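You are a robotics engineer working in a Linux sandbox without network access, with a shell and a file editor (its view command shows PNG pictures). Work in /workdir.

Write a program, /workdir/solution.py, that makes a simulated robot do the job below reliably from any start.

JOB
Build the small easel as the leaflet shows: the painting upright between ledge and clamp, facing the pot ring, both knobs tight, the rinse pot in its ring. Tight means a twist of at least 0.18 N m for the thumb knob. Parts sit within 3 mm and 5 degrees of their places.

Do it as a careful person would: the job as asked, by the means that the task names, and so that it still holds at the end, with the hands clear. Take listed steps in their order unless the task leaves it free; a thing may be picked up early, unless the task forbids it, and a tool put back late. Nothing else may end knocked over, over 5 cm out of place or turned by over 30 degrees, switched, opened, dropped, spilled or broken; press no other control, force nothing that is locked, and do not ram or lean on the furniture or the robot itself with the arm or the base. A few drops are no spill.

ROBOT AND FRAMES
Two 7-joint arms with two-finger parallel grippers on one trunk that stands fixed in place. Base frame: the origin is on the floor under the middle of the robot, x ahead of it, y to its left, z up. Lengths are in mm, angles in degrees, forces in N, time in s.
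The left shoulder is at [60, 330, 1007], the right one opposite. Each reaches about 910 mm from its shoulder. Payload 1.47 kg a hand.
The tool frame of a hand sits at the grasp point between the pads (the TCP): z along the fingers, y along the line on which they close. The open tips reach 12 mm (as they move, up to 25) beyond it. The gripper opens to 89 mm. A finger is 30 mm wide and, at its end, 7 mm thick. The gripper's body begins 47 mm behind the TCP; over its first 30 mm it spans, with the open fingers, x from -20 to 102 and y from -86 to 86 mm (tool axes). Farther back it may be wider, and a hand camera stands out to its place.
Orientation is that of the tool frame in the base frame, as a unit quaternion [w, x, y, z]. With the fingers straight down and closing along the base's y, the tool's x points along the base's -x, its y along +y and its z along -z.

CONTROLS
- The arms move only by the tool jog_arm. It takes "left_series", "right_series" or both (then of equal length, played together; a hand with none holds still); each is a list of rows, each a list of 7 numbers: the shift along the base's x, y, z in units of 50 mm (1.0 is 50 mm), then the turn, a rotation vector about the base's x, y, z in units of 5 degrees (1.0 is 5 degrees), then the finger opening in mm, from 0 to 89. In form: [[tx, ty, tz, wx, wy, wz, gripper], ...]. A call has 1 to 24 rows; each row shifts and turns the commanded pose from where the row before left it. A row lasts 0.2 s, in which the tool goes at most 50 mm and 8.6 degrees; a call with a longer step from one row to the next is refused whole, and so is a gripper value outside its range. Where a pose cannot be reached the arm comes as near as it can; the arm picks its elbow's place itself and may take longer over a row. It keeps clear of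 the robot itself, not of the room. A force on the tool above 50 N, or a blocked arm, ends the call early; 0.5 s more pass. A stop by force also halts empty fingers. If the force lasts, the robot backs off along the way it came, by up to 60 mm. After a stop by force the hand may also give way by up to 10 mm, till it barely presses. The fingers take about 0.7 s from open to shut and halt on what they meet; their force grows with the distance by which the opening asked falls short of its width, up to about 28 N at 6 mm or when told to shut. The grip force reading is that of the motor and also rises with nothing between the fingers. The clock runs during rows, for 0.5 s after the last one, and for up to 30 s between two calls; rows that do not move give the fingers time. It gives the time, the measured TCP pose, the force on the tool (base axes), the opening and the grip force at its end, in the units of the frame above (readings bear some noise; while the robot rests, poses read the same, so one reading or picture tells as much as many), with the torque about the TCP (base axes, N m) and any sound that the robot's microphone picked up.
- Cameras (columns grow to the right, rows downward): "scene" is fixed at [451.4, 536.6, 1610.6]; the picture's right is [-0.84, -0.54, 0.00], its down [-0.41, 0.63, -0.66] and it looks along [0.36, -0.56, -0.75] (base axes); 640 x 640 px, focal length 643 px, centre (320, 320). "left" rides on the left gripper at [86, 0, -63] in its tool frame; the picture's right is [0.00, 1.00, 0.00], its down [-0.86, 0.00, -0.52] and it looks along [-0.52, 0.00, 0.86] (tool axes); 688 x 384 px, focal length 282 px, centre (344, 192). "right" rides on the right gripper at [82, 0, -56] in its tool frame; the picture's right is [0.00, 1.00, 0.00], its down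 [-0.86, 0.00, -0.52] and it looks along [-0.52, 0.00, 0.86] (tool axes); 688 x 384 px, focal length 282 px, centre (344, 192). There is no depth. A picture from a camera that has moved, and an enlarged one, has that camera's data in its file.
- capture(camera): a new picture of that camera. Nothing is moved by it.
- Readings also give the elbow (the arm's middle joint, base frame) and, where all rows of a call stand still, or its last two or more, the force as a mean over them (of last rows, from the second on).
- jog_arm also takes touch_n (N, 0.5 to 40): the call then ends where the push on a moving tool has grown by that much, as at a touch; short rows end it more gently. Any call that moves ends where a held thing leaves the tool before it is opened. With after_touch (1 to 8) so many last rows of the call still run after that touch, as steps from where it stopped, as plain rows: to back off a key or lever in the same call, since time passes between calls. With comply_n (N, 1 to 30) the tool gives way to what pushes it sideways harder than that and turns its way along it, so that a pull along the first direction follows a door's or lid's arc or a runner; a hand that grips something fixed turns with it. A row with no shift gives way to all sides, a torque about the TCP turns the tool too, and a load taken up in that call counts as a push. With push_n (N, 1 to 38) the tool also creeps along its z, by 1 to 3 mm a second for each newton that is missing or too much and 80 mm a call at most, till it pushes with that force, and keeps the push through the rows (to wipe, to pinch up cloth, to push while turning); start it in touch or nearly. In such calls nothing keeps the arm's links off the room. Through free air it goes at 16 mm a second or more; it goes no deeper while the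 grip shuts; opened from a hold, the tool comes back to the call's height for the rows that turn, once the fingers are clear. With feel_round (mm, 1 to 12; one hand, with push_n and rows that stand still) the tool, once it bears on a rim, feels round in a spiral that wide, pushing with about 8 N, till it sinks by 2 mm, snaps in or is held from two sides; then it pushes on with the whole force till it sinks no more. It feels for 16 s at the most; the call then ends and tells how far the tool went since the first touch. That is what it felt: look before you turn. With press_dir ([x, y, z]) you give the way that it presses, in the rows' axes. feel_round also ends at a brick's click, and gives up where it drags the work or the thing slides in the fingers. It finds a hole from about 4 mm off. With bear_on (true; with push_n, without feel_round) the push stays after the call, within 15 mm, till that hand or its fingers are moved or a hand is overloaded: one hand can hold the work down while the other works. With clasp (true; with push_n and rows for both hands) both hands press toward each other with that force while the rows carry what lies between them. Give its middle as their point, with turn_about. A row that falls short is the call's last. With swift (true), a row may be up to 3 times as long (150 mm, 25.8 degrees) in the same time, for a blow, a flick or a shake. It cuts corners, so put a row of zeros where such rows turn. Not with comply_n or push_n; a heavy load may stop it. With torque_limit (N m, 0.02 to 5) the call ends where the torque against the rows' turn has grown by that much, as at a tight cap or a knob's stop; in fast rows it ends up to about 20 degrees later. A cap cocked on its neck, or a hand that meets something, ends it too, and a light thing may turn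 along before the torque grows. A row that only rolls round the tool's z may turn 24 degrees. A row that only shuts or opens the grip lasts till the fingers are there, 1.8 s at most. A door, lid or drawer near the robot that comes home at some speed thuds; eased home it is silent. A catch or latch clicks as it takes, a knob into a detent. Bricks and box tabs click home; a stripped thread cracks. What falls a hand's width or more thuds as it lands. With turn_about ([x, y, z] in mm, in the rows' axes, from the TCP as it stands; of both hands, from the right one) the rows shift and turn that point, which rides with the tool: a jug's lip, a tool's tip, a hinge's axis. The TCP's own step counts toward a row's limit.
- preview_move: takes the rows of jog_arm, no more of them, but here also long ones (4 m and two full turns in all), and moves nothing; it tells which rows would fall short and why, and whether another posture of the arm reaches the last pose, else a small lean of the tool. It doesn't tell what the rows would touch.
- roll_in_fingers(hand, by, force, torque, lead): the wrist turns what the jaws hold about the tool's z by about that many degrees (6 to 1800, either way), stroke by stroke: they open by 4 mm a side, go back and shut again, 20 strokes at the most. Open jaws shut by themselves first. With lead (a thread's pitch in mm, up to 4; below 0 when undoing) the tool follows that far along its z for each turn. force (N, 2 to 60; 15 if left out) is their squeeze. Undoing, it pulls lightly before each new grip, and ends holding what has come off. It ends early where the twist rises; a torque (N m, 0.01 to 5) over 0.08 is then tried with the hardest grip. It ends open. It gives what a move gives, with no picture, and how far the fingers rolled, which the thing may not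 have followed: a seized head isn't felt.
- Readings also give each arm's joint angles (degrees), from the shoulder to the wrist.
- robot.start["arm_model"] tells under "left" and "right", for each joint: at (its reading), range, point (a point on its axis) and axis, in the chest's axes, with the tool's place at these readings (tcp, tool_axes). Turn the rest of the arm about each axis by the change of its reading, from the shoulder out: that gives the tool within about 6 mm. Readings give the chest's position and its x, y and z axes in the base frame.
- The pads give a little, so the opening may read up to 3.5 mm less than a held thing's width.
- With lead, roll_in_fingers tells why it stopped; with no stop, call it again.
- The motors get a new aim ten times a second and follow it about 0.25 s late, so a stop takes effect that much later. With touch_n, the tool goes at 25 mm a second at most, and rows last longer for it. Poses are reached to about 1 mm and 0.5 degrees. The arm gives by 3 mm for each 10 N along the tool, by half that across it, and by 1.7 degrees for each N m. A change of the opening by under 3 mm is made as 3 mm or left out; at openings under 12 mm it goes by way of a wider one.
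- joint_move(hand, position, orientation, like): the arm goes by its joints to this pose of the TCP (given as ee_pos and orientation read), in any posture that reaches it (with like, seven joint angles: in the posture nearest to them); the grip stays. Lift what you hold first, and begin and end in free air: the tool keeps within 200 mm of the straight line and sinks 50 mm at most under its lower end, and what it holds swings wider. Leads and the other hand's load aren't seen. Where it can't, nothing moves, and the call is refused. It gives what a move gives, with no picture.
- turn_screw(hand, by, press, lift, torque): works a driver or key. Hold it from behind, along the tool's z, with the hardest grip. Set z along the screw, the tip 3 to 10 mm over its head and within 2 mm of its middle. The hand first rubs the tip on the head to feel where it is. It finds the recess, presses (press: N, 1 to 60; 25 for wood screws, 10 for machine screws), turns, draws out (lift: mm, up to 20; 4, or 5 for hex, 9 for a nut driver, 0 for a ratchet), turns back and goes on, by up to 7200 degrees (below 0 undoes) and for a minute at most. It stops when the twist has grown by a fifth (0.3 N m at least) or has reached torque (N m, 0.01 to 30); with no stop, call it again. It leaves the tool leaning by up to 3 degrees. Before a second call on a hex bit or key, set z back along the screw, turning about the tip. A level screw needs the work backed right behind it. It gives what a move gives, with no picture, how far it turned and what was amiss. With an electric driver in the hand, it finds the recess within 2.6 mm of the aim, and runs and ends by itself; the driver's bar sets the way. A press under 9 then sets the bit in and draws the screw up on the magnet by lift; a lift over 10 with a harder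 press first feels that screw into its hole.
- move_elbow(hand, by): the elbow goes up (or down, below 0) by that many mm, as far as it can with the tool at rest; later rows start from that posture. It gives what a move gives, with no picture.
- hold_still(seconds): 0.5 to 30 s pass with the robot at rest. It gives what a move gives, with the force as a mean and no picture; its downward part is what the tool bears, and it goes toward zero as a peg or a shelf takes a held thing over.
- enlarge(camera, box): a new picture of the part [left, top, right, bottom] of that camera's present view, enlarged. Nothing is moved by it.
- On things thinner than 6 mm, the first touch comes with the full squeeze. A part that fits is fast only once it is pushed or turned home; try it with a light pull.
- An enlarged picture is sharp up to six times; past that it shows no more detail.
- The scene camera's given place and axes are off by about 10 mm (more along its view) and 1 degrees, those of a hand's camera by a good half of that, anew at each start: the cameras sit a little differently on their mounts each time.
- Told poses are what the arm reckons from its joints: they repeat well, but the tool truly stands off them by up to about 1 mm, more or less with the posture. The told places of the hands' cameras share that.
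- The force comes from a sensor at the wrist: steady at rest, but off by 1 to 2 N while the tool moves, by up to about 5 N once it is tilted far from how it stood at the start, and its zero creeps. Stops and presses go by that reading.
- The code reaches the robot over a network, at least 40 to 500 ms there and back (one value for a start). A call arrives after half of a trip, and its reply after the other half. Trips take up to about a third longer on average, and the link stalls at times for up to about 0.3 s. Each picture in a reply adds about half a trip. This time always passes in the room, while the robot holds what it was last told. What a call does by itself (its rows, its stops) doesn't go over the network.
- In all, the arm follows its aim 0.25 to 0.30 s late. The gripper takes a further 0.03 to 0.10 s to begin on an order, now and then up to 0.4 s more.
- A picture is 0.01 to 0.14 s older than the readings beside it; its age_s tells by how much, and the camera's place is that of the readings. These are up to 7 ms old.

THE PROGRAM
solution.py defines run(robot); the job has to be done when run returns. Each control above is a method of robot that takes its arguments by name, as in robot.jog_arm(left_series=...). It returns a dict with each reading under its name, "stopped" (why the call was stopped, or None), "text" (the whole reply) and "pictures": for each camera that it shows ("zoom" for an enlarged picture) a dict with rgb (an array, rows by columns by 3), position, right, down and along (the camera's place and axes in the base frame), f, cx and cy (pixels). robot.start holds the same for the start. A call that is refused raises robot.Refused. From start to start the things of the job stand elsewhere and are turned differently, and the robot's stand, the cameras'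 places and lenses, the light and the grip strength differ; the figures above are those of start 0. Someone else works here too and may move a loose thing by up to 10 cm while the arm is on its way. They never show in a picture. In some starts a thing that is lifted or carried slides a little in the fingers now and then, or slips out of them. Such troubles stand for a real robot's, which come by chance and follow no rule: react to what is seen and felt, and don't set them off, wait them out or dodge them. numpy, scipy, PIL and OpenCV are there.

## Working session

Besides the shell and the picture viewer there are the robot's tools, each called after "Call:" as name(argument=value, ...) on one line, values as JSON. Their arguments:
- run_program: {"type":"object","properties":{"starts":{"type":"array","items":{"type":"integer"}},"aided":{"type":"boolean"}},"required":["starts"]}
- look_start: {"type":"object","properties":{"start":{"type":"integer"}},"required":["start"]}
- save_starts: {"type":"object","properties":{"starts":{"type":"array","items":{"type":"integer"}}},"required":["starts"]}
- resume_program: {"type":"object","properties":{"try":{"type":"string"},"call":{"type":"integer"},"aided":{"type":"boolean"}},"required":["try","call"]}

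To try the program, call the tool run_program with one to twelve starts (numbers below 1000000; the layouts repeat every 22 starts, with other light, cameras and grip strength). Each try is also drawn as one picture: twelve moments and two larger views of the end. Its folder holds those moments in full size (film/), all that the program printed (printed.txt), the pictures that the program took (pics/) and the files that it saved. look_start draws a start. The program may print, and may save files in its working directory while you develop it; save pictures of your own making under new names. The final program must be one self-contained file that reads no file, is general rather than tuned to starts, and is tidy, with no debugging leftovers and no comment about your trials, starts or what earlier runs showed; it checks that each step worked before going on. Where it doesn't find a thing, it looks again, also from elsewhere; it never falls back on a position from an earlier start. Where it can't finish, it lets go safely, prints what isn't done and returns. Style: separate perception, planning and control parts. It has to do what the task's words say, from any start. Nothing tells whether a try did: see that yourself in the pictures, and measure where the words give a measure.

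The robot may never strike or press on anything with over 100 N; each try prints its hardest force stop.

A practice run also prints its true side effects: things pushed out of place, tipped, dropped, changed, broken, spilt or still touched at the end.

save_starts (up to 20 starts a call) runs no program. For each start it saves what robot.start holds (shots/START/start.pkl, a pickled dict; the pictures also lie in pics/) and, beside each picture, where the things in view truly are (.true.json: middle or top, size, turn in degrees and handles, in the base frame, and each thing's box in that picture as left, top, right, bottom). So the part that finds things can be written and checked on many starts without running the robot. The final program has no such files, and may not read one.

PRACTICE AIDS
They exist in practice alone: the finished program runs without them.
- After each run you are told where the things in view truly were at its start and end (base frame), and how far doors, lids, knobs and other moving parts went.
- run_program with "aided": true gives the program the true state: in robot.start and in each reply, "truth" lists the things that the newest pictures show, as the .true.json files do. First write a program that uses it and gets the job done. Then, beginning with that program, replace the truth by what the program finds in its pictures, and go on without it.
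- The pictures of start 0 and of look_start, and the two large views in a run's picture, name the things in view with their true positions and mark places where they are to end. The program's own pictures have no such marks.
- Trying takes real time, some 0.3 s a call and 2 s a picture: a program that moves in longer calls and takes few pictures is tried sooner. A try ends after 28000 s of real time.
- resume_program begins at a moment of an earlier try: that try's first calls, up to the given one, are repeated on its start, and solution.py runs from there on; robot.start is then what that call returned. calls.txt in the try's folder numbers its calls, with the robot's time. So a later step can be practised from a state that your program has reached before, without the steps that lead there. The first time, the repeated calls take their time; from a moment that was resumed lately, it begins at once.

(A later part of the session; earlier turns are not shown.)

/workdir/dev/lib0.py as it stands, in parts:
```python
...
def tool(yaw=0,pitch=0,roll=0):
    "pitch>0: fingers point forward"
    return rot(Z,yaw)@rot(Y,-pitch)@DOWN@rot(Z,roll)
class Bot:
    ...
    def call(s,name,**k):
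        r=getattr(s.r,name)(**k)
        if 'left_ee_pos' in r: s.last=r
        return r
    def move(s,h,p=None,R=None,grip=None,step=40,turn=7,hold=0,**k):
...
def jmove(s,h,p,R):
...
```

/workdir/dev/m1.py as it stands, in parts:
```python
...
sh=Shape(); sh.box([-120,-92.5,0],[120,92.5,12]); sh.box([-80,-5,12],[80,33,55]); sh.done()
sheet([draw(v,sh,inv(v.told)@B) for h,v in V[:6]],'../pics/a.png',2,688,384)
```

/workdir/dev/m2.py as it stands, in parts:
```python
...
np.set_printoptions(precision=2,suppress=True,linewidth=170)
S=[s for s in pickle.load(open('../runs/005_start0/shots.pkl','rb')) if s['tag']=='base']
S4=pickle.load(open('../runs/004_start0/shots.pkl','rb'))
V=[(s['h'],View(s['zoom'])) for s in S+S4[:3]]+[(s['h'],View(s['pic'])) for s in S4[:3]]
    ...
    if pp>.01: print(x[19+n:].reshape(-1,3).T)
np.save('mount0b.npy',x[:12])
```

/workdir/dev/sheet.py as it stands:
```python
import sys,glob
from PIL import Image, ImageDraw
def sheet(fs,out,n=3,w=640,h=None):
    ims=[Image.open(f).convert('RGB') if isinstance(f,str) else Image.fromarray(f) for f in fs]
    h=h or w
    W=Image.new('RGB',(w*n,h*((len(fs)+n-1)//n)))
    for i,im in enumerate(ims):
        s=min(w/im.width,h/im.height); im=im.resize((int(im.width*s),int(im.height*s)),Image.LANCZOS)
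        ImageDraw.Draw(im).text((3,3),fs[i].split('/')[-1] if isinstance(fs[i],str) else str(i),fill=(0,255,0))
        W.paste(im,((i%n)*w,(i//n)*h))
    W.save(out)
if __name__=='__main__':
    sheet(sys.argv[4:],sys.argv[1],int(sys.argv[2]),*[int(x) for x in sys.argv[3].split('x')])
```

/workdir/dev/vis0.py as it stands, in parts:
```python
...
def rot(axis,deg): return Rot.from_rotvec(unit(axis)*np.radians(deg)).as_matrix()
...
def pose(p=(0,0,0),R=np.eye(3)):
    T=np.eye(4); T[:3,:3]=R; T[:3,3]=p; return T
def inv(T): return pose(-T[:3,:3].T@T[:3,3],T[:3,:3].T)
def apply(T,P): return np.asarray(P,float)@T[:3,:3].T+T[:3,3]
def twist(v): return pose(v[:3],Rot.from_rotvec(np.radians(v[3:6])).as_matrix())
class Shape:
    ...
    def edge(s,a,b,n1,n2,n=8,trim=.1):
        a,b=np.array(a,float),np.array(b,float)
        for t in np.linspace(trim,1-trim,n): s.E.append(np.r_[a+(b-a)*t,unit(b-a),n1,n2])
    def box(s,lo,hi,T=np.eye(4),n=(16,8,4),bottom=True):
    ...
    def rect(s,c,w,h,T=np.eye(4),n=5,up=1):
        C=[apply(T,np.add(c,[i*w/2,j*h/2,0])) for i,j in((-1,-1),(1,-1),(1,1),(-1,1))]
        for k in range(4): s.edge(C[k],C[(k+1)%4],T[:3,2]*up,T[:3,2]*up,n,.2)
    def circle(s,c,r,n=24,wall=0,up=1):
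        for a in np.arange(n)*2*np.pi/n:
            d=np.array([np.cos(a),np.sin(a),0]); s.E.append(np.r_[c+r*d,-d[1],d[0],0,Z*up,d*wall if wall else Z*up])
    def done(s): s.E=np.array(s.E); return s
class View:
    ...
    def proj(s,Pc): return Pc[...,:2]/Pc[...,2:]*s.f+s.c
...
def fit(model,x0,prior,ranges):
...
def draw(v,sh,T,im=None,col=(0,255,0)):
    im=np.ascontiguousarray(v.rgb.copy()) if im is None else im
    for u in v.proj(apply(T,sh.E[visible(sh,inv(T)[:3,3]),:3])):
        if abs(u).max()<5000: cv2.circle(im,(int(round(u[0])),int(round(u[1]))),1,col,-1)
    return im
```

View /workdir/pics/a.png

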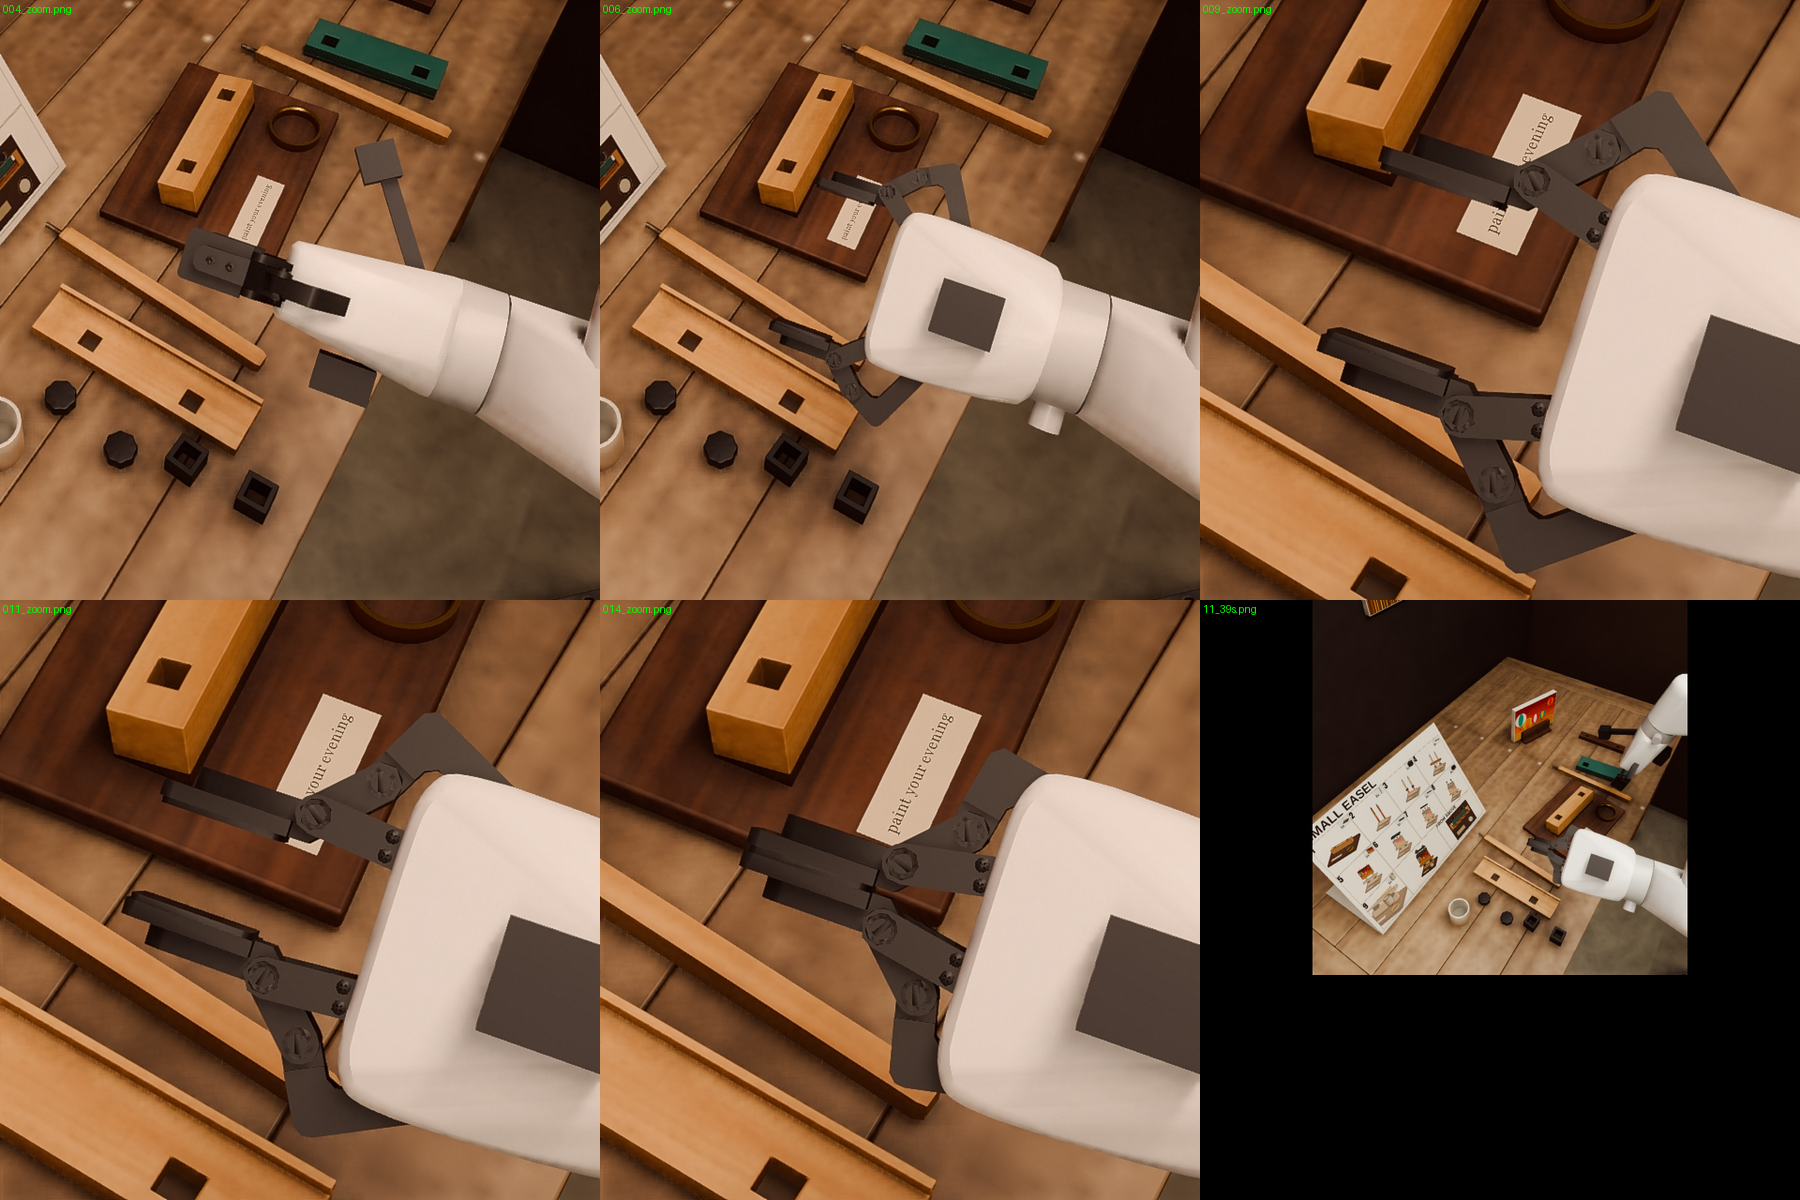

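```bash
cd /workdir/dev
cat > g1.py <<'EOF'
from vis0 import *
import pickle
S=pickle.load(open('../runs/006_start0/shots.pkl','rb'))
ims=[]
for i,ax in((0,0),(1,1),(3,1)):
    s=S[i]; v=View(s['zoom']); T=inv(v.told)@pose(*s['pose'])
    zz,aa=np.meshgrid(np.arange(50,-330,-.4),np.arange(130,-130,-.4))
    P=np.zeros(zz.shape+(3,)); P[...,2]=zz; P[...,ax]=aa
    u=v.proj(apply(T,P)).astype(np.float32); im=cv2.remap(v.rgb,u[...,0],u[...,1],cv2.INTER_LINEAR)
    for z in range(40,-330,-20):
        x=int((50-z)/.4); cv2.line(im,(x,0),(x,650),(0,255,0) if z else (255,0,0),1); cv2.putText(im,str(z),(x+2,10),0,.35,(255,255,0))
    for a in range(-120,130,20):
        y=int((130-a)/.4); cv2.line(im,(0,y),(950,y),(0,255,0) if a else (255,0,0),1); cv2.putText(im,str(a),(2,y-2),0,.35,(255,255,0))
    ims.append(im)
cv2.imwrite('../pics/a.png',np.hstack([ims[0],ims[1][:,:650],ims[2][:,:400]])[...,::-1])
EOF
python3 g1.py
```

```text
(no output)
```

View /workdir/pics/a.png

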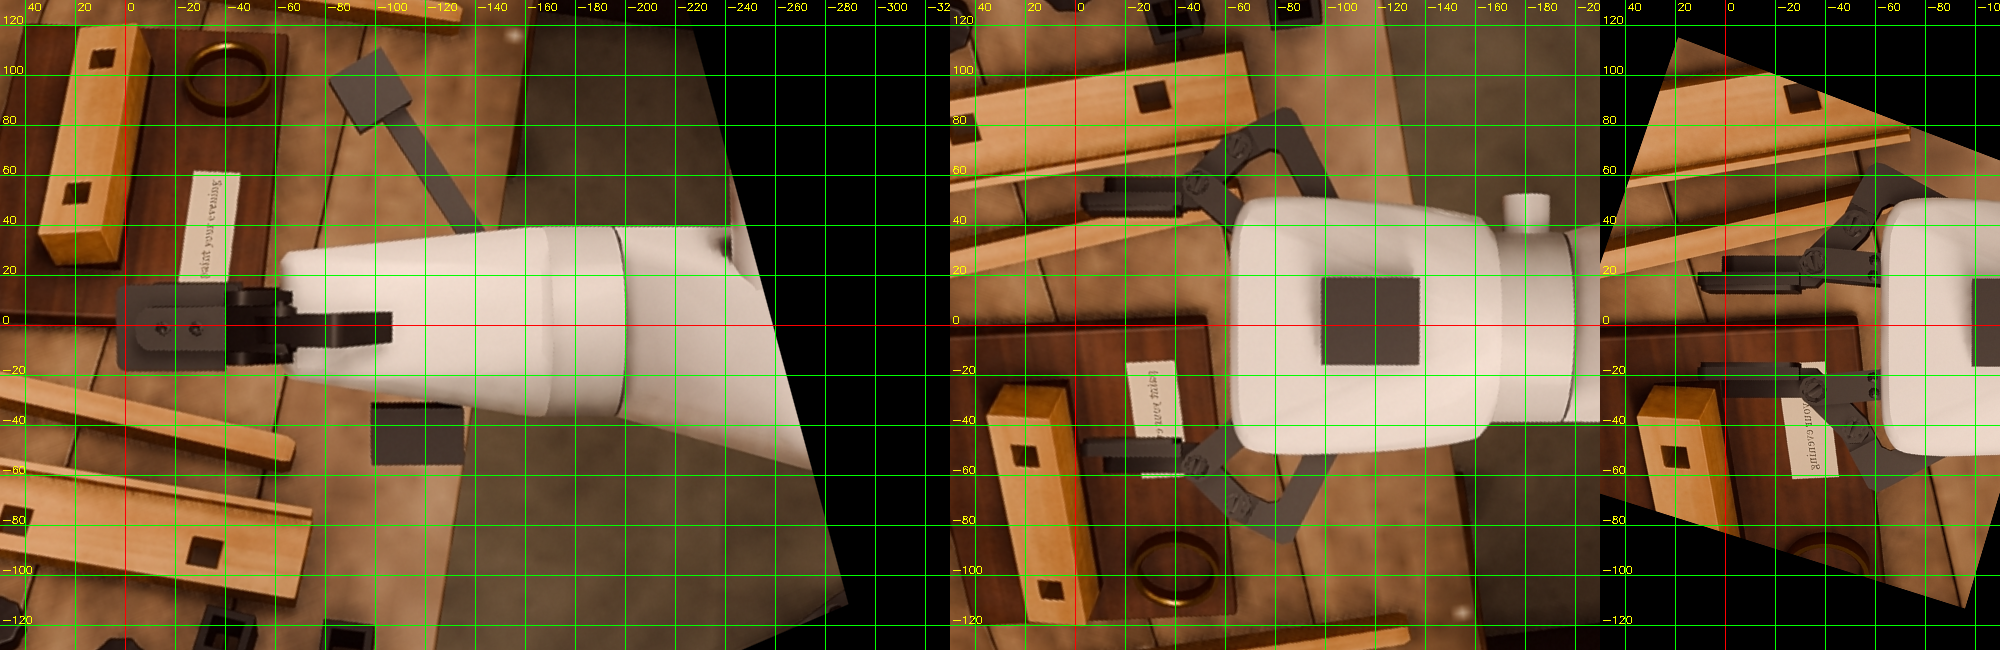

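```bash
cd /workdir/dev
cat > m3.py <<'EOF'
from vis0 import *
import pickle,sys
from sheet import sheet
np.set_printoptions(precision=2,suppress=True,linewidth=170)
S5=pickle.load(open('../runs/005_start0/shots.pkl','rb')); S4=pickle.load(open('../runs/004_start0/shots.pkl','rb'))
M=np.load('mount0b.npy'); MM={'right':M[:6],'left':M[6:]}
out=[]
def go(name,G,mk,shots,p,yaw,show,pm=.3,rr=[10,8,6,5,4,3,3]):
    V=[(s['h'],View(s['zoom'])) for s in shots]; names=list(G); cache={}; n=len(G)
    def model(x):
        k=tuple(x[3:3+n])
        if k not in cache: cache[k]=mk(type('g',(),dict(zip(names,k))),Shape()).done()
        B=pose([p[0]+x[0],p[1]+x[1],740],rot(Z,yaw+x[2]))
        return [(v,cache[k],inv(pose(x[9+n+3*i:12+n+3*i])@v.told@twist(MM[h]+(x[3+n:9+n] if h=='left' else 0)))@B) for i,(h,v) in enumerate(V)]
    x0=np.r_[0,0,0,list(G.values()),np.zeros(6+3*len(V))]; pr=np.r_[.5,.5,.5,[1]*n,[.1]*3,[.01]*3,[.05]*3*len(V)]
    x,r,w,obs=fit(model,x0,pr,rr)
    print(name,x[:3],{n:round(v,2) for n,v in zip(names,x[3:].tolist())},round(np.median(abs(r[w>0])),2))
    ms=model(x)
    for i in show: out.append(draw(*ms[i]))
def ledge(g,sh):
    sh.box([-g.L/2,-g.W/2+g.lw,0],[g.L/2,g.W/2,g.H],n=(20,6,0),bottom=False); sh.box([-g.L/2,-g.W/2,0],[g.L/2,-g.W/2+g.lw,g.lh],n=(20,2,0),bottom=False)
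    for s in(-1,1): sh.rect([s*g.hs,g.hy,g.H],g.hw,g.hd)
    return sh
go('ledge',dict(L=220,W=52,H=12,lw=4,lh=21,hs=55,hy=10,hw=18,hd=18),ledge,[S5[-3],S5[-2],S4[11],S4[12]],(670,155),0,[0,1])
def clamp(g,sh):
    sh.box([-g.L/2,-g.W/2,0],[g.L/2,g.W/2,g.H],n=(20,6,3),bottom=False)
    for s in(-1,1): sh.rect([s*g.hs,g.hy,g.H],g.hw,g.hd)
    return sh
go('clamp',dict(L=160,W=51,H=20,hs=55,hy=8,hw=18,hd=18),clamp,[S5[8],S5[10],S4[5],S4[9]],(645,-334),5,[1,3])
def rail(g,sh):
    sh.box([-g.L/2,-g.W/2,0],[g.L/2,g.W/2,g.H],n=(20,6,3),bottom=False)
    for s in(-1,1): sh.circle(np.array([s*g.hs,0,g.H]),g.r,12)
    return sh
go('rail',dict(L=160,W=26,H=14,hs=55,r=5),rail,[S5[11],S4[6],S4[5]],(700,-462),2,[0])
def mast(g,sh):
    sh.box([-130.5+g.t0,-g.W/2,0],[g.e-g.t1,g.W/2,g.W],n=(30,0,0),bottom=False)
    sh.edge([g.b,-5,14],[g.b,5,14],Z,-X,4); sh.edge([g.e,-5,14],[g.e,5,14],Z,X,4); sh.edge([g.tip,-2,8],[g.tip,2,8],Z,X,2)
    for s in(-1,1): sh.edge([g.e+2,s*g.r,8],[g.tip-1,s*g.r,8],Z,Z,5)
    return sh
go('mast',dict(W=16,t0=6,t1=6,b=-130.5,e=110,tip=130.5,r=3),mast,[S4[7],S4[8],S5[0],S5[1]],(659,-267),-1,[0,1])
def sp(g,sh):
    sh.box([-g.W/2,-g.W/2,0],[g.W/2,g.W/2,g.H],n=(5,5,3),bottom=False); sh.rect([0,0,g.H],g.h,g.h); return sh
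go('spacer',dict(W=28,H=26,h=18),sp,[S4[15]],(527,209),-88,[0])
def pot(g,sh):
    sh.circle(np.array([0,0,g.H]),g.ro); sh.circle(np.array([0,0,g.H]),g.ri); return sh
go('pot',dict(H=50,ro=23.5,ri=20.5),pot,[S4[16],S4[12]],(741,288),0,[0])
def stand(g,sh):
    sh.box([-g.PW/2,-g.PT/2,8],[g.PW/2,g.PT/2,g.PH],n=(20,3,12),bottom=False)
    sh.box([-g.L/2,-g.D/2,0],[g.L/2,g.D/2,g.fh],n=(15,6,0),bottom=False)
    sh.box([-g.L/2,-g.wo,g.fh],[g.L/2,-g.wi,g.wh],n=(15,3,4),bottom=False)
    return sh
go('stand',dict(PW=180,PT=17,PH=138,L=120,D=70,fh=8,wo=20,wi=10,wh=40),stand,[S5[12],S4[10]],(929,-385),-110,[0,1])
sheet(out,'../pics/a.png',3,688,384)
EOF
python3 m3.py
```

```text
ledge [-0.4  -0.66 -0.62] {'L': 222.3, 'W': 52.55, 'H': 13.8, 'lw': 4.56, 'lh': 20.71, 'hs': 55.73, 'hy': 8.01, 'hw': 18.34, 'hd': 18.15} 0.26
clamp [-0.67  0.39 -0.06] {'L': 158.8, 'W': 50.0, 'H': 19.94, 'hs': 54.7, 'hy': 7.16, 'hw': 17.98, 'hd': 17.56} 0.43
rail [-0.42  0.25 -0.39] {'L': 160.22, 'W': 25.81, 'H': 13.05, 'hs': 54.9, 'r': 5.29} 0.59
mast [-0.32  0.57 -0.12] {'W': 16.2, 't0': 6.0, 't1': 6.0, 'b': -130.38, 'e': 108.0, 'tip': 131.04, 'r': 1.71} 0.34
spacer [-1.35 -1.11  0.07] {'W': 27.73, 'H': 25.77, 'h': 18.01} 0.31
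pot [ 0.48  0.59 -0.  ] {'H': 49.1, 'ro': 23.89, 'ri': 20.65} 0.34
stand [-0.76 -0.72 -0.1 ] {'PW': 179.31, 'PT': 17.54, 'PH': 136.4, 'L': 119.82, 'D': 69.14, 'fh': 7.32, 'wo': 20.84, 'wi': 8.75, 'wh': 38.84} 0.26
```

View /workdir/pics/a.png

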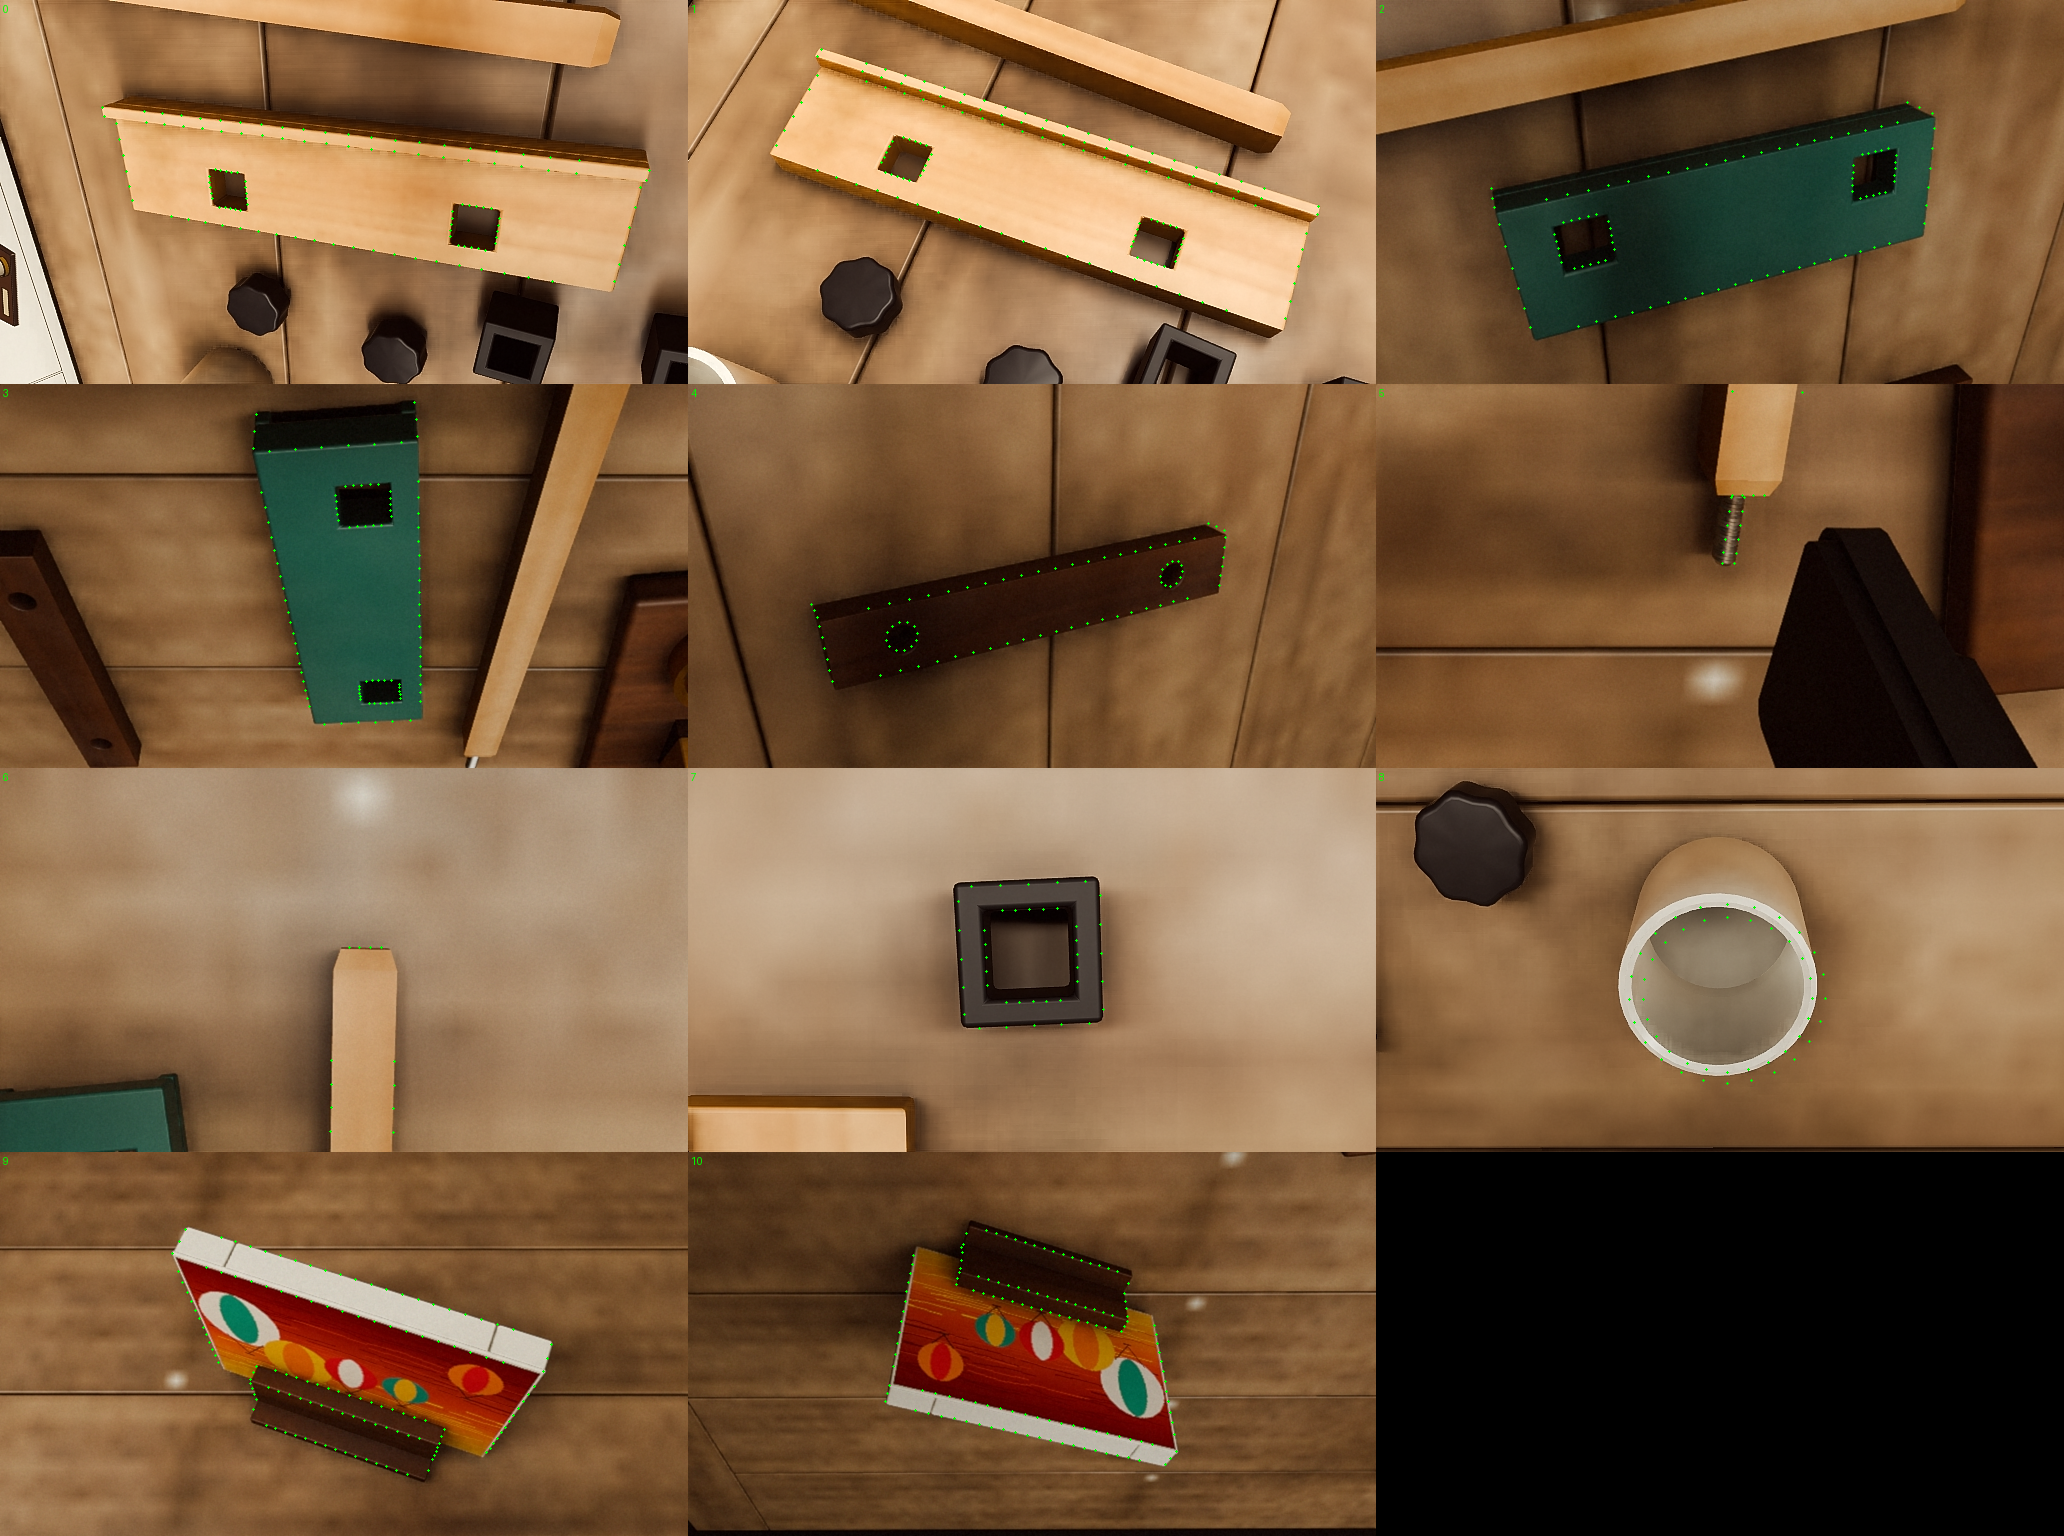

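```bash
cd /workdir/dev
cat > e4.py <<'EOF'
def run(robot):
    b=Bot(robot)
    def th(n,r=None): return [t for t in (r or b.call('capture',camera='scene'))['truth'] if n in t['name']][0]
    b.jmove('right',[450,-330,1050],tool(0,10,180))
    b.move('right',grip=0,hold=2)
    t=th('painting',robot.start); B=rot(Z,t['yaw']); c=np.r_[t['centre'][:2],740]
    R=tool(t['yaw']+90,45,90)
    low=np.array([0,7*(-1 if R[2,1]>0 else 1),25])
    p=c+B@[0,-32.5,8]-R@low
    b.jmove('right',p+B@[0,-30,70],R)
    b.move('right',p+[0,0,12],R,step=15)
    r=b.move('right',p+[0,0,-6],R,step=4,touch_n=5)
    b.call('enlarge',camera='scene',box=[320,130,460,270])
    for i in range(3):
        b.move('right',b.pose('right')[0]+B@[0,-20,0],R,step=6); print(th('painting'))
    b.move('right',b.pose('right')[0]+B@[0,-30,100],R)
    b.move('right',grip=80,hold=2)
    t=th('base',robot.start); B=rot(Z,t['yaw']); ring=np.r_[t['centre'][:2],740]+B@[70,-56,0]
    R=tool(7,10,180)
    b.jmove('right',ring+[0,0,120],R)
    b.move('right',ring+[0,0,44],R,grip=75,step=15)
    r=b.move('right',grip=0,hold=3); print(r['right_finger_force'])
    r=b.move('right',b.pose('right')[0]+[-130,0,0],R,step=8); print(r['right_finger_force'],r['right_ft_torque'])
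    b.move('right',grip=80,hold=3)
    b.move('right',b.pose('right')[0]+[0,0,80],R)
    t=th('base'); print(t); B=rot(Z,t['yaw']); top=np.r_[t['centre'][:2],740]+B@[0,23,54]; A=B@rot(X,-10)
    R=A@np.diag([1.,-1,-1])
    b.jmove('right',top+A@[0,0,60],R)
    b.move('right',top+A@[0,0,-2],R,grip=70,step=12)
    r=b.move('right',grip=0,hold=3); print(r['right_finger_force'])
    b.move('right',b.pose('right')[0]+[0,0,35],R,step=8)
    r=b.call('hold_still',seconds=1); print(r['right_wrist_force'],r['right_ft_torque'],th('base'))
    b.move('right',b.pose('right')[0]+[-30,20,0],rot(Z,100)@R); print(th('base'))
    b.move('right',b.pose('right')[0]+[0,0,-40],step=4,touch_n=8)
    b.move('right',grip=70,hold=3)
    b.move('right',b.pose('right')[0]+[0,0,80]); print(th('base'))
EOF
cat lib0.py e4.py > ../solution.py
```

```text
(no output)
```

Call:
run_program(starts=[0,16,18], aided=true)

```text
start 0: the program ran to its end; ended at 62 s after 33 calls; force stops 0; side effects: none; picture: runs/007_start0/film.png
truly, at the start (base frame, mm): easel base middle [721.0, -96.0, 769.0], turned -83.0 degrees; easel mast middle [709.0, 83.0, 748.0], turned -94.0 degrees; spacer block middle [592.0, 213.0, 753.0], turned -94.0 degrees; easel mast middle [659.0, -267.0, 748.0], turned -91.0 degrees; spacer block middle [527.0, 209.0, 753.0], turned -88.0 degrees; canvas ledge middle [670.0, 155.0, 750.0], turned 0.0 degrees; balloon painting middle [929.0, -385.0, 813.0], turned -110.0 degrees; canvas clamp middle [645.0, -334.0, 750.0], turned 5.0 degrees; head rail middle [700.0, -462.0, 747.0], turned 2.0 degrees; rinse pot middle [741.0, 288.0, 765.0], turned -65.0 degrees; thumb knob middle [716.0, 224.0, 749.0], turned -81.0 degrees; thumb knob middle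 [645.0, 235.0, 749.0], turned -103.0 degrees
truly, at the end (base frame, mm): easel base middle [613.0, -119.0, 769.0], turned 1.0 degrees; easel mast middle [709.0, 83.0, 748.0], turned -94.0 degrees; spacer block middle [592.0, 213.0, 753.0], turned -94.0 degrees; easel mast middle [659.0, -267.0, 748.0], turned -91.0 degrees; spacer block middle [527.0, 209.0, 753.0], turned -88.0 degrees; canvas ledge middle [670.0, 155.0, 750.0], turned 0.0 degrees; balloon painting middle [929.0, -385.0, 813.0], turned -110.0 degrees; canvas clamp middle [645.0, -334.0, 750.0], turned 5.0 degrees; head rail middle [700.0, -462.0, 747.0], turned 2.0 degrees; rinse pot middle [741.0, 288.0, 765.0], turned -65.0 degrees; thumb knob middle [716.0, 224.0, 749.0], turned -81.0 degrees; thumb knob middle [645.0, 235.0, 749.0], turned -103.0 degrees; canvas stand middle [929.0, -385.0, 760.0], turned -110.0 degrees
 F [0.3, -0.4, 0.0] gap 75.3 q [14.6, 38.3, -0.1, 97.5, -2.1, 34.5, 9.3]
right to [ 674.  -174.   782.6] err [-0.3  0.4  0. ] 0.0 F [0.5, 0.6, -0.1] gap 58.1 q [14.7, 38.2, -0.1, 97.6, -2.1, 34.4, 9.3]
27.7
right to [ 543.7 -173.6  782.6] err [ 2.  -1.2  0.6] 0.56 F [3.1, -0.6, 0.4] gap 56.2 q [19.0, 19.7, -1.0, 128.8, -4.1, 21.7, 15.4]
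23.3 [0.11, -0.19, -0.37]
right to [ 545.7 -174.8  783.2] err [-1.   1.5 -0.9] 0.48 F [0.5, -0.2, -0.3] gap 80.0 q [19.0, 19.8, -0.8, 128.9, -4.2, 21.5, 15.0]
right to [ 544.7 -173.3  862.3] err [-0.1 -0.6  0.5] 0.37 F [0.1, -0.4, -0.2] gap 80.0 q [18.6, 9.5, -0.2, 126.8, -3.5, 34.1, 13.9]
{'name': 'easel base', 'centre': [619.0, -112.0, 769.0], 'size': [240.0, 185.0, 58.0], 'yaw': -99.0, 'tilt': 0, 'foot_top_z': [740.0, 798.0]}
J right to [ 652.01 -117.23  853.09] err [-0.61  0.33 -0.49] 0.17 dq [ 1.75  0.12 -2.8  -0.09  1.9   0.23 -0.9 ] q [ 17.  46.   1.  68.   4.  75. 116.] fk [ 0.2  -0.71 -0.37] None 41.0 4.3
right to [ 641.37 -115.54  792.03] err [ 0.63 -0.66  0.27] 0.21 F [0.8, -0.1, 0.4] gap 69.8 q [18.2, 47.8, 0.6, 74.5, 4.5, 66.7, 115.5]
right to [ 642.  -116.2  792.3] err [-0.3  0.2  0.1] 0.46 F [-1.7, -0.5, 0.9] gap 40.2 q [18.2, 47.3, 0.6, 75.5, 4.6, 65.8, 115.4]
28.0
right to [ 641.7 -116.   827.4] err [0.  0.1 0.1] 0.28 F [0.1, -0.1, -6.3] gap 40.2 q [18.3, 45.3, 0.4, 72.8, 4.7, 71.1, 115.6]
[0.2, 0.1, -6.1] [-0.02, -0.07, 0.01] {'name': 'easel base', 'centre': [618.0, -112.0, 804.0], 'size': [240.0, 185.0, 58.0], 'yaw': -99.0, 'tilt': 1, 'foot_top_z': [774.0, 834.0]}
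right to [611.7 -96.  827.2] err [ 0.4 -0.2  0. ] 0.74 F [1.1, 0.5, -6.2] gap 40.2 q [15.9, 37.2, 12.8, 88.5, -18.9, 60.7, 36.2]
{'name': 'easel base', 'centre': [613.0, -118.0, 804.0], 'size': [240.0, 185.0, 58.0], 'yaw': 1.0, 'tilt': 0, 'foot_top_z': [774.0, 834.0]}
STOP stopped in row 10 (right hand): the force on the tool changed by as much as was asked; the commanded pose now lies on the row's line, as far along as the tool got
right to [612.1 -96.2 787.2] err [-0.1 -0.5  5.2] 0.11 F [0.4, 0.3, -5.3] gap 40.2 q [16.4, 40.2, 12.0, 89.5, -19.9, 56.7, 37.1]
right to [612.  -96.7 792.4] err [ 0.1 -0.2  0. ] 0.49 F [0.2, 0.1, 0.0] gap 69.4 q [16.3, 40.1, 12.0, 89.6, -19.9, 56.6, 36.7]
right to [612.1 -96.9 872.4] err [0.  0.2 0.5] 0.11 F [0.5, 0.1, 0.4] gap 69.4 q [16.0, 33.7, 13.0, 86.2, -17.5, 65.9, 34.2]
{'name': 'easel base', 'centre': [613.0, -119.0, 769.0], 'size': [240.0, 185.0, 58.0], 'yaw': 1.0, 'tilt': 0, 'foot_top_z': [740.0, 798.0]}

start 16: the program ran to its end; ended at 51 s after 33 calls; force stops 0; side effects: none; picture: runs/007_start16/film.png
truly, at the start (base frame, mm): easel base middle [663.0, -87.0, 769.0], turned -95.0 degrees; easel mast middle [705.0, 87.0, 748.0], turned -93.0 degrees; spacer block middle [528.0, 200.0, 753.0], turned -112.0 degrees; easel mast middle [713.0, -262.0, 748.0], turned -96.0 degrees; spacer block middle [542.0, 269.0, 753.0], turned -50.0 degrees; canvas ledge middle [689.0, 155.0, 750.0], turned 4.0 degrees; balloon painting middle [907.0, -328.0, 813.0], turned -99.0 degrees; canvas clamp middle [622.0, -333.0, 750.0], turned -4.0 degrees; head rail middle [691.0, -446.0, 747.0], turned 8.0 degrees; rinse pot middle [734.0, 272.0, 765.0], turned -79.0 degrees; thumb knob middle [660.0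, 228.0, 749.0], turned -84.0 degrees; thumb knob middle [660.0, 300.0, 749.0], turned -102.0 degrees
truly, at the end (base frame, mm): easel base middle [530.0, -99.0, 768.0], turned 1.0 degrees; easel mast middle [705.0, 87.0, 748.0], turned -93.0 degrees; spacer block middle [528.0, 200.0, 753.0], turned -112.0 degrees; easel mast middle [703.0, -261.0, 748.0], turned -96.0 degrees; spacer block middle [542.0, 269.0, 753.0], turned -50.0 degrees; canvas ledge middle [689.0, 155.0, 750.0], turned 4.0 degrees; balloon painting middle [862.0, -320.0, 813.0], turned -98.0 degrees; canvas clamp middle [622.0, -333.0, 750.0], turned -4.0 degrees; head rail middle [691.0, -446.0, 747.0], turned 8.0 degrees; rinse pot middle [734.0, 272.0, 765.0], turned -79.0 degrees; thumb knob middle [660.0, 228.0, 749.0], turned -84.0 degrees; thumb knob middle [660.0, 300.0, 749.0], turned -102.0 degrees; canvas stand middle [862.0, -320.0, 760.0], turned -98.0 degrees
15 -0.5 ] 0.18 F [0.0, 0.0, 0.1] gap 75.2 q [18.9, 28.2, -0.3, 114.8, -4.2, 27.3, 15.1]
right to [ 601.4 -152.   783.5] err [-0.6  1.3  0.1] 0.41 F [0.0, 2.8, -0.3] gap 56.4 q [18.6, 28.1, 0.0, 114.9, -4.0, 27.1, 14.5]
27.6
right to [ 470.8 -150.7  783.6] err [ 1.7 -1.9  0.3] 0.82 F [2.8, -0.6, 0.3] gap 56.0 q [25.0, 11.3, -1.5, 141.4, -8.3, 18.2, 25.0]
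26.5 [0.05, -0.08, -0.4]
right to [ 472.5 -152.6  783.9] err [-0.6  0.9 -0.4] 0.0 F [0.0, 0.0, -0.2] gap 80.0 q [25.1, 11.3, -1.5, 141.5, -8.3, 18.2, 25.1]
right to [ 471.9 -151.7  863.5] err [-0.6 -0.5 -0.7] 0.5 F [-0.1, -0.3, 0.1] gap 80.0 q [24.5, -0.8, -0.3, 139.7, -5.8, 31.5, 21.4]
{'name': 'easel base', 'centre': [539.0, -92.0, 769.0], 'size': [240.0, 185.0, 58.0], 'yaw': -99.0, 'tilt': 0, 'foot_top_z': [740.0, 798.0]}
J right to [572.01 -97.23 853.09] err [0.49 0.33 1.01] 0.11 dq [ 1.42  0.   -1.78 -0.26  1.05  0.22 -0.7 ] q [ 22.  31.   1.  93.   5.  65. 119.] fk [0.35 0.12 0.45] None 33.9 3.5
right to [561.37 -95.54 792.03] err [-1.17 -0.66 -1.13] 0.11 F [0.2, 0.1, 0.3] gap 70.0 q [23.7, 34.2, -0.7, 98.2, 7.0, 56.3, 117.7]
right to [560.2 -96.2 790.9] err [ 0.8 -0.3  0.2] 0.07 F [0.4, 0.3, 0.3] gap 40.0 q [23.8, 34.4, -0.8, 97.9, 6.9, 56.4, 117.8]
28.1
right to [561.  -96.5 826.1] err [-0.4  0.3  0.4] 0.09 F [0.1, 0.0, -6.2] gap 40.0 q [24.0, 30.9, -1.0, 97.2, 6.7, 60.4, 118.3]
[-0.1, 0.0, -6.2] [-0.02, -0.1, 0.01] {'name': 'easel base', 'centre': [538.0, -92.0, 804.0], 'size': [240.0, 185.0, 58.0], 'yaw': -99.0, 'tilt': 0, 'foot_top_z': [774.0, 834.0]}
right to [530.6 -76.1 826.2] err [ 0.  -0.2  0.6] 0.34 F [0.2, -0.2, -5.8] gap 40.0 q [19.2, 26.1, 13.7, 106.2, -17.8, 54.8, 42.2]
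{'name': 'easel base', 'centre': [530.0, -100.0, 804.0], 'size': [240.0, 185.0, 58.0], 'yaw': 1.0, 'tilt': 0, 'foot_top_z': [774.0, 834.0]}
STOP stopped in row 10 (right hand): the force on the tool changed by as much as was asked; the commanded pose now lies on the row's line, as far along as the tool got
right to [530.6 -76.3 786.8] err [-0.3 -0.1  3. ] 0.38 F [-0.7, 0.1, -4.6] gap 40.0 q [20.0, 29.8, 12.6, 107.3, -19.7, 50.1, 44.2]
right to [530.3 -76.4 789.8] err [0. 0. 0.] 0.11 F [0.1, -0.1, -0.3] gap 69.6 q [20.0, 29.8, 12.6, 107.3, -19.7, 50.1, 44.1]
right to [530.3 -76.4 869.8] err [ 0.3 -0.2  1. ] 0.16 F [0.3, 0.0, 0.1] gap 69.6 q [19.2, 22.1, 14.1, 104.3, -16.1, 60.1, 40.7]
{'name': 'easel base', 'centre': [530.0, -99.0, 768.0], 'size': [240.0, 185.0, 58.0], 'yaw': 1.0, 'tilt': 1, 'foot_top_z': [737.0, 798.0]}

start 18: the program ran to its end; ended at 59 s after 33 calls; force stops 0; side effects: none; picture: runs/007_start18/film.png
truly, at the start (base frame, mm): easel base middle [702.0, -93.0, 769.0], turned -110.0 degrees; easel mast middle [649.0, 88.0, 748.0], turned -87.0 degrees; spacer block middle [679.0, 278.0, 753.0], turned -103.0 degrees; easel mast middle [686.0, -275.0, 748.0], turned -90.0 degrees; spacer block middle [569.0, 276.0, 753.0], turned -112.0 degrees; canvas ledge middle [660.0, 150.0, 750.0], turned 1.0 degrees; balloon painting middle [904.0, -321.0, 813.0], turned -96.0 degrees; canvas clamp middle [592.0, -347.0, 750.0], turned 18.0 degrees; head rail middle [640.0, -459.0, 747.0], turned 1.0 degrees; rinse pot middle [780.0, 252.0, 765.0], turned -62.0 degrees; thumb knob middle [645.0, 217.0, 749.0], turned -91.0 degrees; thumb knob middle [734.0, 321.0, 749.0], turned -114.0 degrees; canvas stand middle [904.0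, -321.0, 760.0], turned -96.0 degrees
truly, at the end (base frame, mm): easel base middle [564.0, -113.0, 769.0], turned -15.0 degrees; easel mast middle [649.0, 88.0, 748.0], turned -87.0 degrees; spacer block middle [679.0, 278.0, 753.0], turned -103.0 degrees; easel mast middle [686.0, -275.0, 748.0], turned -90.0 degrees; spacer block middle [569.0, 276.0, 753.0], turned -112.0 degrees; canvas ledge middle [660.0, 150.0, 750.0], turned 1.0 degrees; balloon painting middle [904.0, -321.0, 813.0], turned -96.0 degrees; canvas clamp middle [592.0, -347.0, 750.0], turned 18.0 degrees; head rail middle [640.0, -459.0, 747.0], turned 1.0 degrees; rinse pot middle [780.0, 252.0, 765.0], turned -62.0 degrees; thumb knob middle [645.0, 217.0, 749.0], turned -91.0 degrees; thumb knob middle [734.0, 321.0, 749.0], turned -114.0 degrees; canvas stand middle [904.0, -321.0, 760.0], turned -96.0 degrees
 0.1, 0.4] gap 75.1 q [20.2, 32.1, -1.2, 108.1, -3.4, 29.7, 14.6]
right to [ 625.7 -139.5  784.6] err [ 0.3 -0.5  0.2] 0.11 F [0.0, 0.7, 0.4] gap 58.0 q [20.1, 32.0, -1.2, 108.2, -3.4, 29.7, 14.6]
27.8
right to [ 496.  -140.   784.8] err [1.  0.2 0.2] 0.24 F [2.8, -0.6, 0.2] gap 58.0 q [26.0, 14.9, -2.1, 135.7, -6.4, 20.0, 22.8]
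27.9 [-0.28, 0.02, -0.08]
right to [ 497.  -139.8  785. ] err [ 0.  -0.4 -0.8] 0.17 F [0.1, 0.2, 0.4] gap 79.5 q [25.9, 15.0, -2.0, 135.7, -6.2, 20.0, 22.6]
right to [ 497.  -140.2  864.2] err [-0.6  0.3  0.2] 0.38 F [0.1, 0.1, 0.5] gap 79.5 q [25.7, 3.7, -1.3, 134.0, -5.9, 32.6, 22.1]
{'name': 'easel base', 'centre': [580.0, -100.0, 769.0], 'size': [240.0, 185.0, 58.0], 'yaw': -115.0, 'tilt': 0, 'foot_top_z': [740.0, 798.0]}
J right to [ 610.29 -114.12  853.09] err [0.31 0.12 0.31] 0.22 dq [-0.08  0.    0.06  0.02  0.08 -0.01 -0.1 ] q [ 20.  35.  -1.  85.   8.  67. 130.] fk [-0.38 -0.13 -0.44] None 40.0 4.5
right to [ 600.53 -109.57  792.03] err [-0.43 -0.43  0.37] 0.11 F [0.2, 0.3, 0.7] gap 69.6 q [20.5, 38.7, -1.0, 90.7, 9.2, 58.0, 129.3]
right to [ 600.1 -110.   792.4] err [ 0.2 -0.3 -0.4] 0.48 F [0.3, -0.1, 0.5] gap 40.0 q [20.6, 39.1, -1.1, 90.1, 9.1, 58.7, 129.5]
27.8
right to [ 600.3 -110.3  827. ] err [-0.7  0.2 -0.1] 0.14 F [0.4, 0.2, -5.7] gap 40.0 q [20.9, 35.5, -1.5, 89.8, 8.8, 62.0, 130.1]
[0.2, 0.1, -5.5] [-0.07, -0.07, -0.01] {'name': 'easel base', 'centre': [580.0, -100.0, 804.0], 'size': [240.0, 185.0, 58.0], 'yaw': -115.0, 'tilt': 1, 'foot_top_z': [774.0, 834.0]}
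right to [569.9 -89.9 826.9] err [-0.1 -0.5 -0.3] 0.36 F [-0.1, 0.3, -5.6] gap 40.0 q [18.4, 32.2, 11.2, 96.0, -15.0, 60.1, 51.5]
{'name': 'easel base', 'centre': [563.0, -112.0, 804.0], 'size': [240.0, 185.0, 58.0], 'yaw': -15.0, 'tilt': 1, 'foot_top_z': [773.0, 835.0]}
STOP stopped in row 10 (right hand): the force on the tool changed by as much as was asked; the commanded pose now lies on the row's line, as far along as the tool got
right to [569.8 -90.4 786.6] err [ 0.5 -0.5  5.3] 0.63 F [-0.5, 0.2, -4.6] gap 40.0 q [19.2, 35.5, 10.2, 96.9, -16.3, 56.1, 53.1]
right to [570.3 -90.9 791.9] err [ 0.1  0.  -0.1] 0.63 F [0.0, -0.1, 0.5] gap 69.6 q [18.8, 35.5, 10.4, 96.9, -16.0, 55.9, 52.2]
right to [570.4 -90.9 871.8] err [-0.9 -0.3 -0.8] 0.2 F [0.0, 0.0, 0.2] gap 69.6 q [18.5, 28.6, 11.3, 93.8, -13.6, 65.6, 49.9]
{'name': 'easel base', 'centre': [564.0, -113.0, 769.0], 'size': [240.0, 185.0, 58.0], 'yaw': -15.0, 'tilt': 0, 'foot_top_z': [740.0, 798.0]}
```

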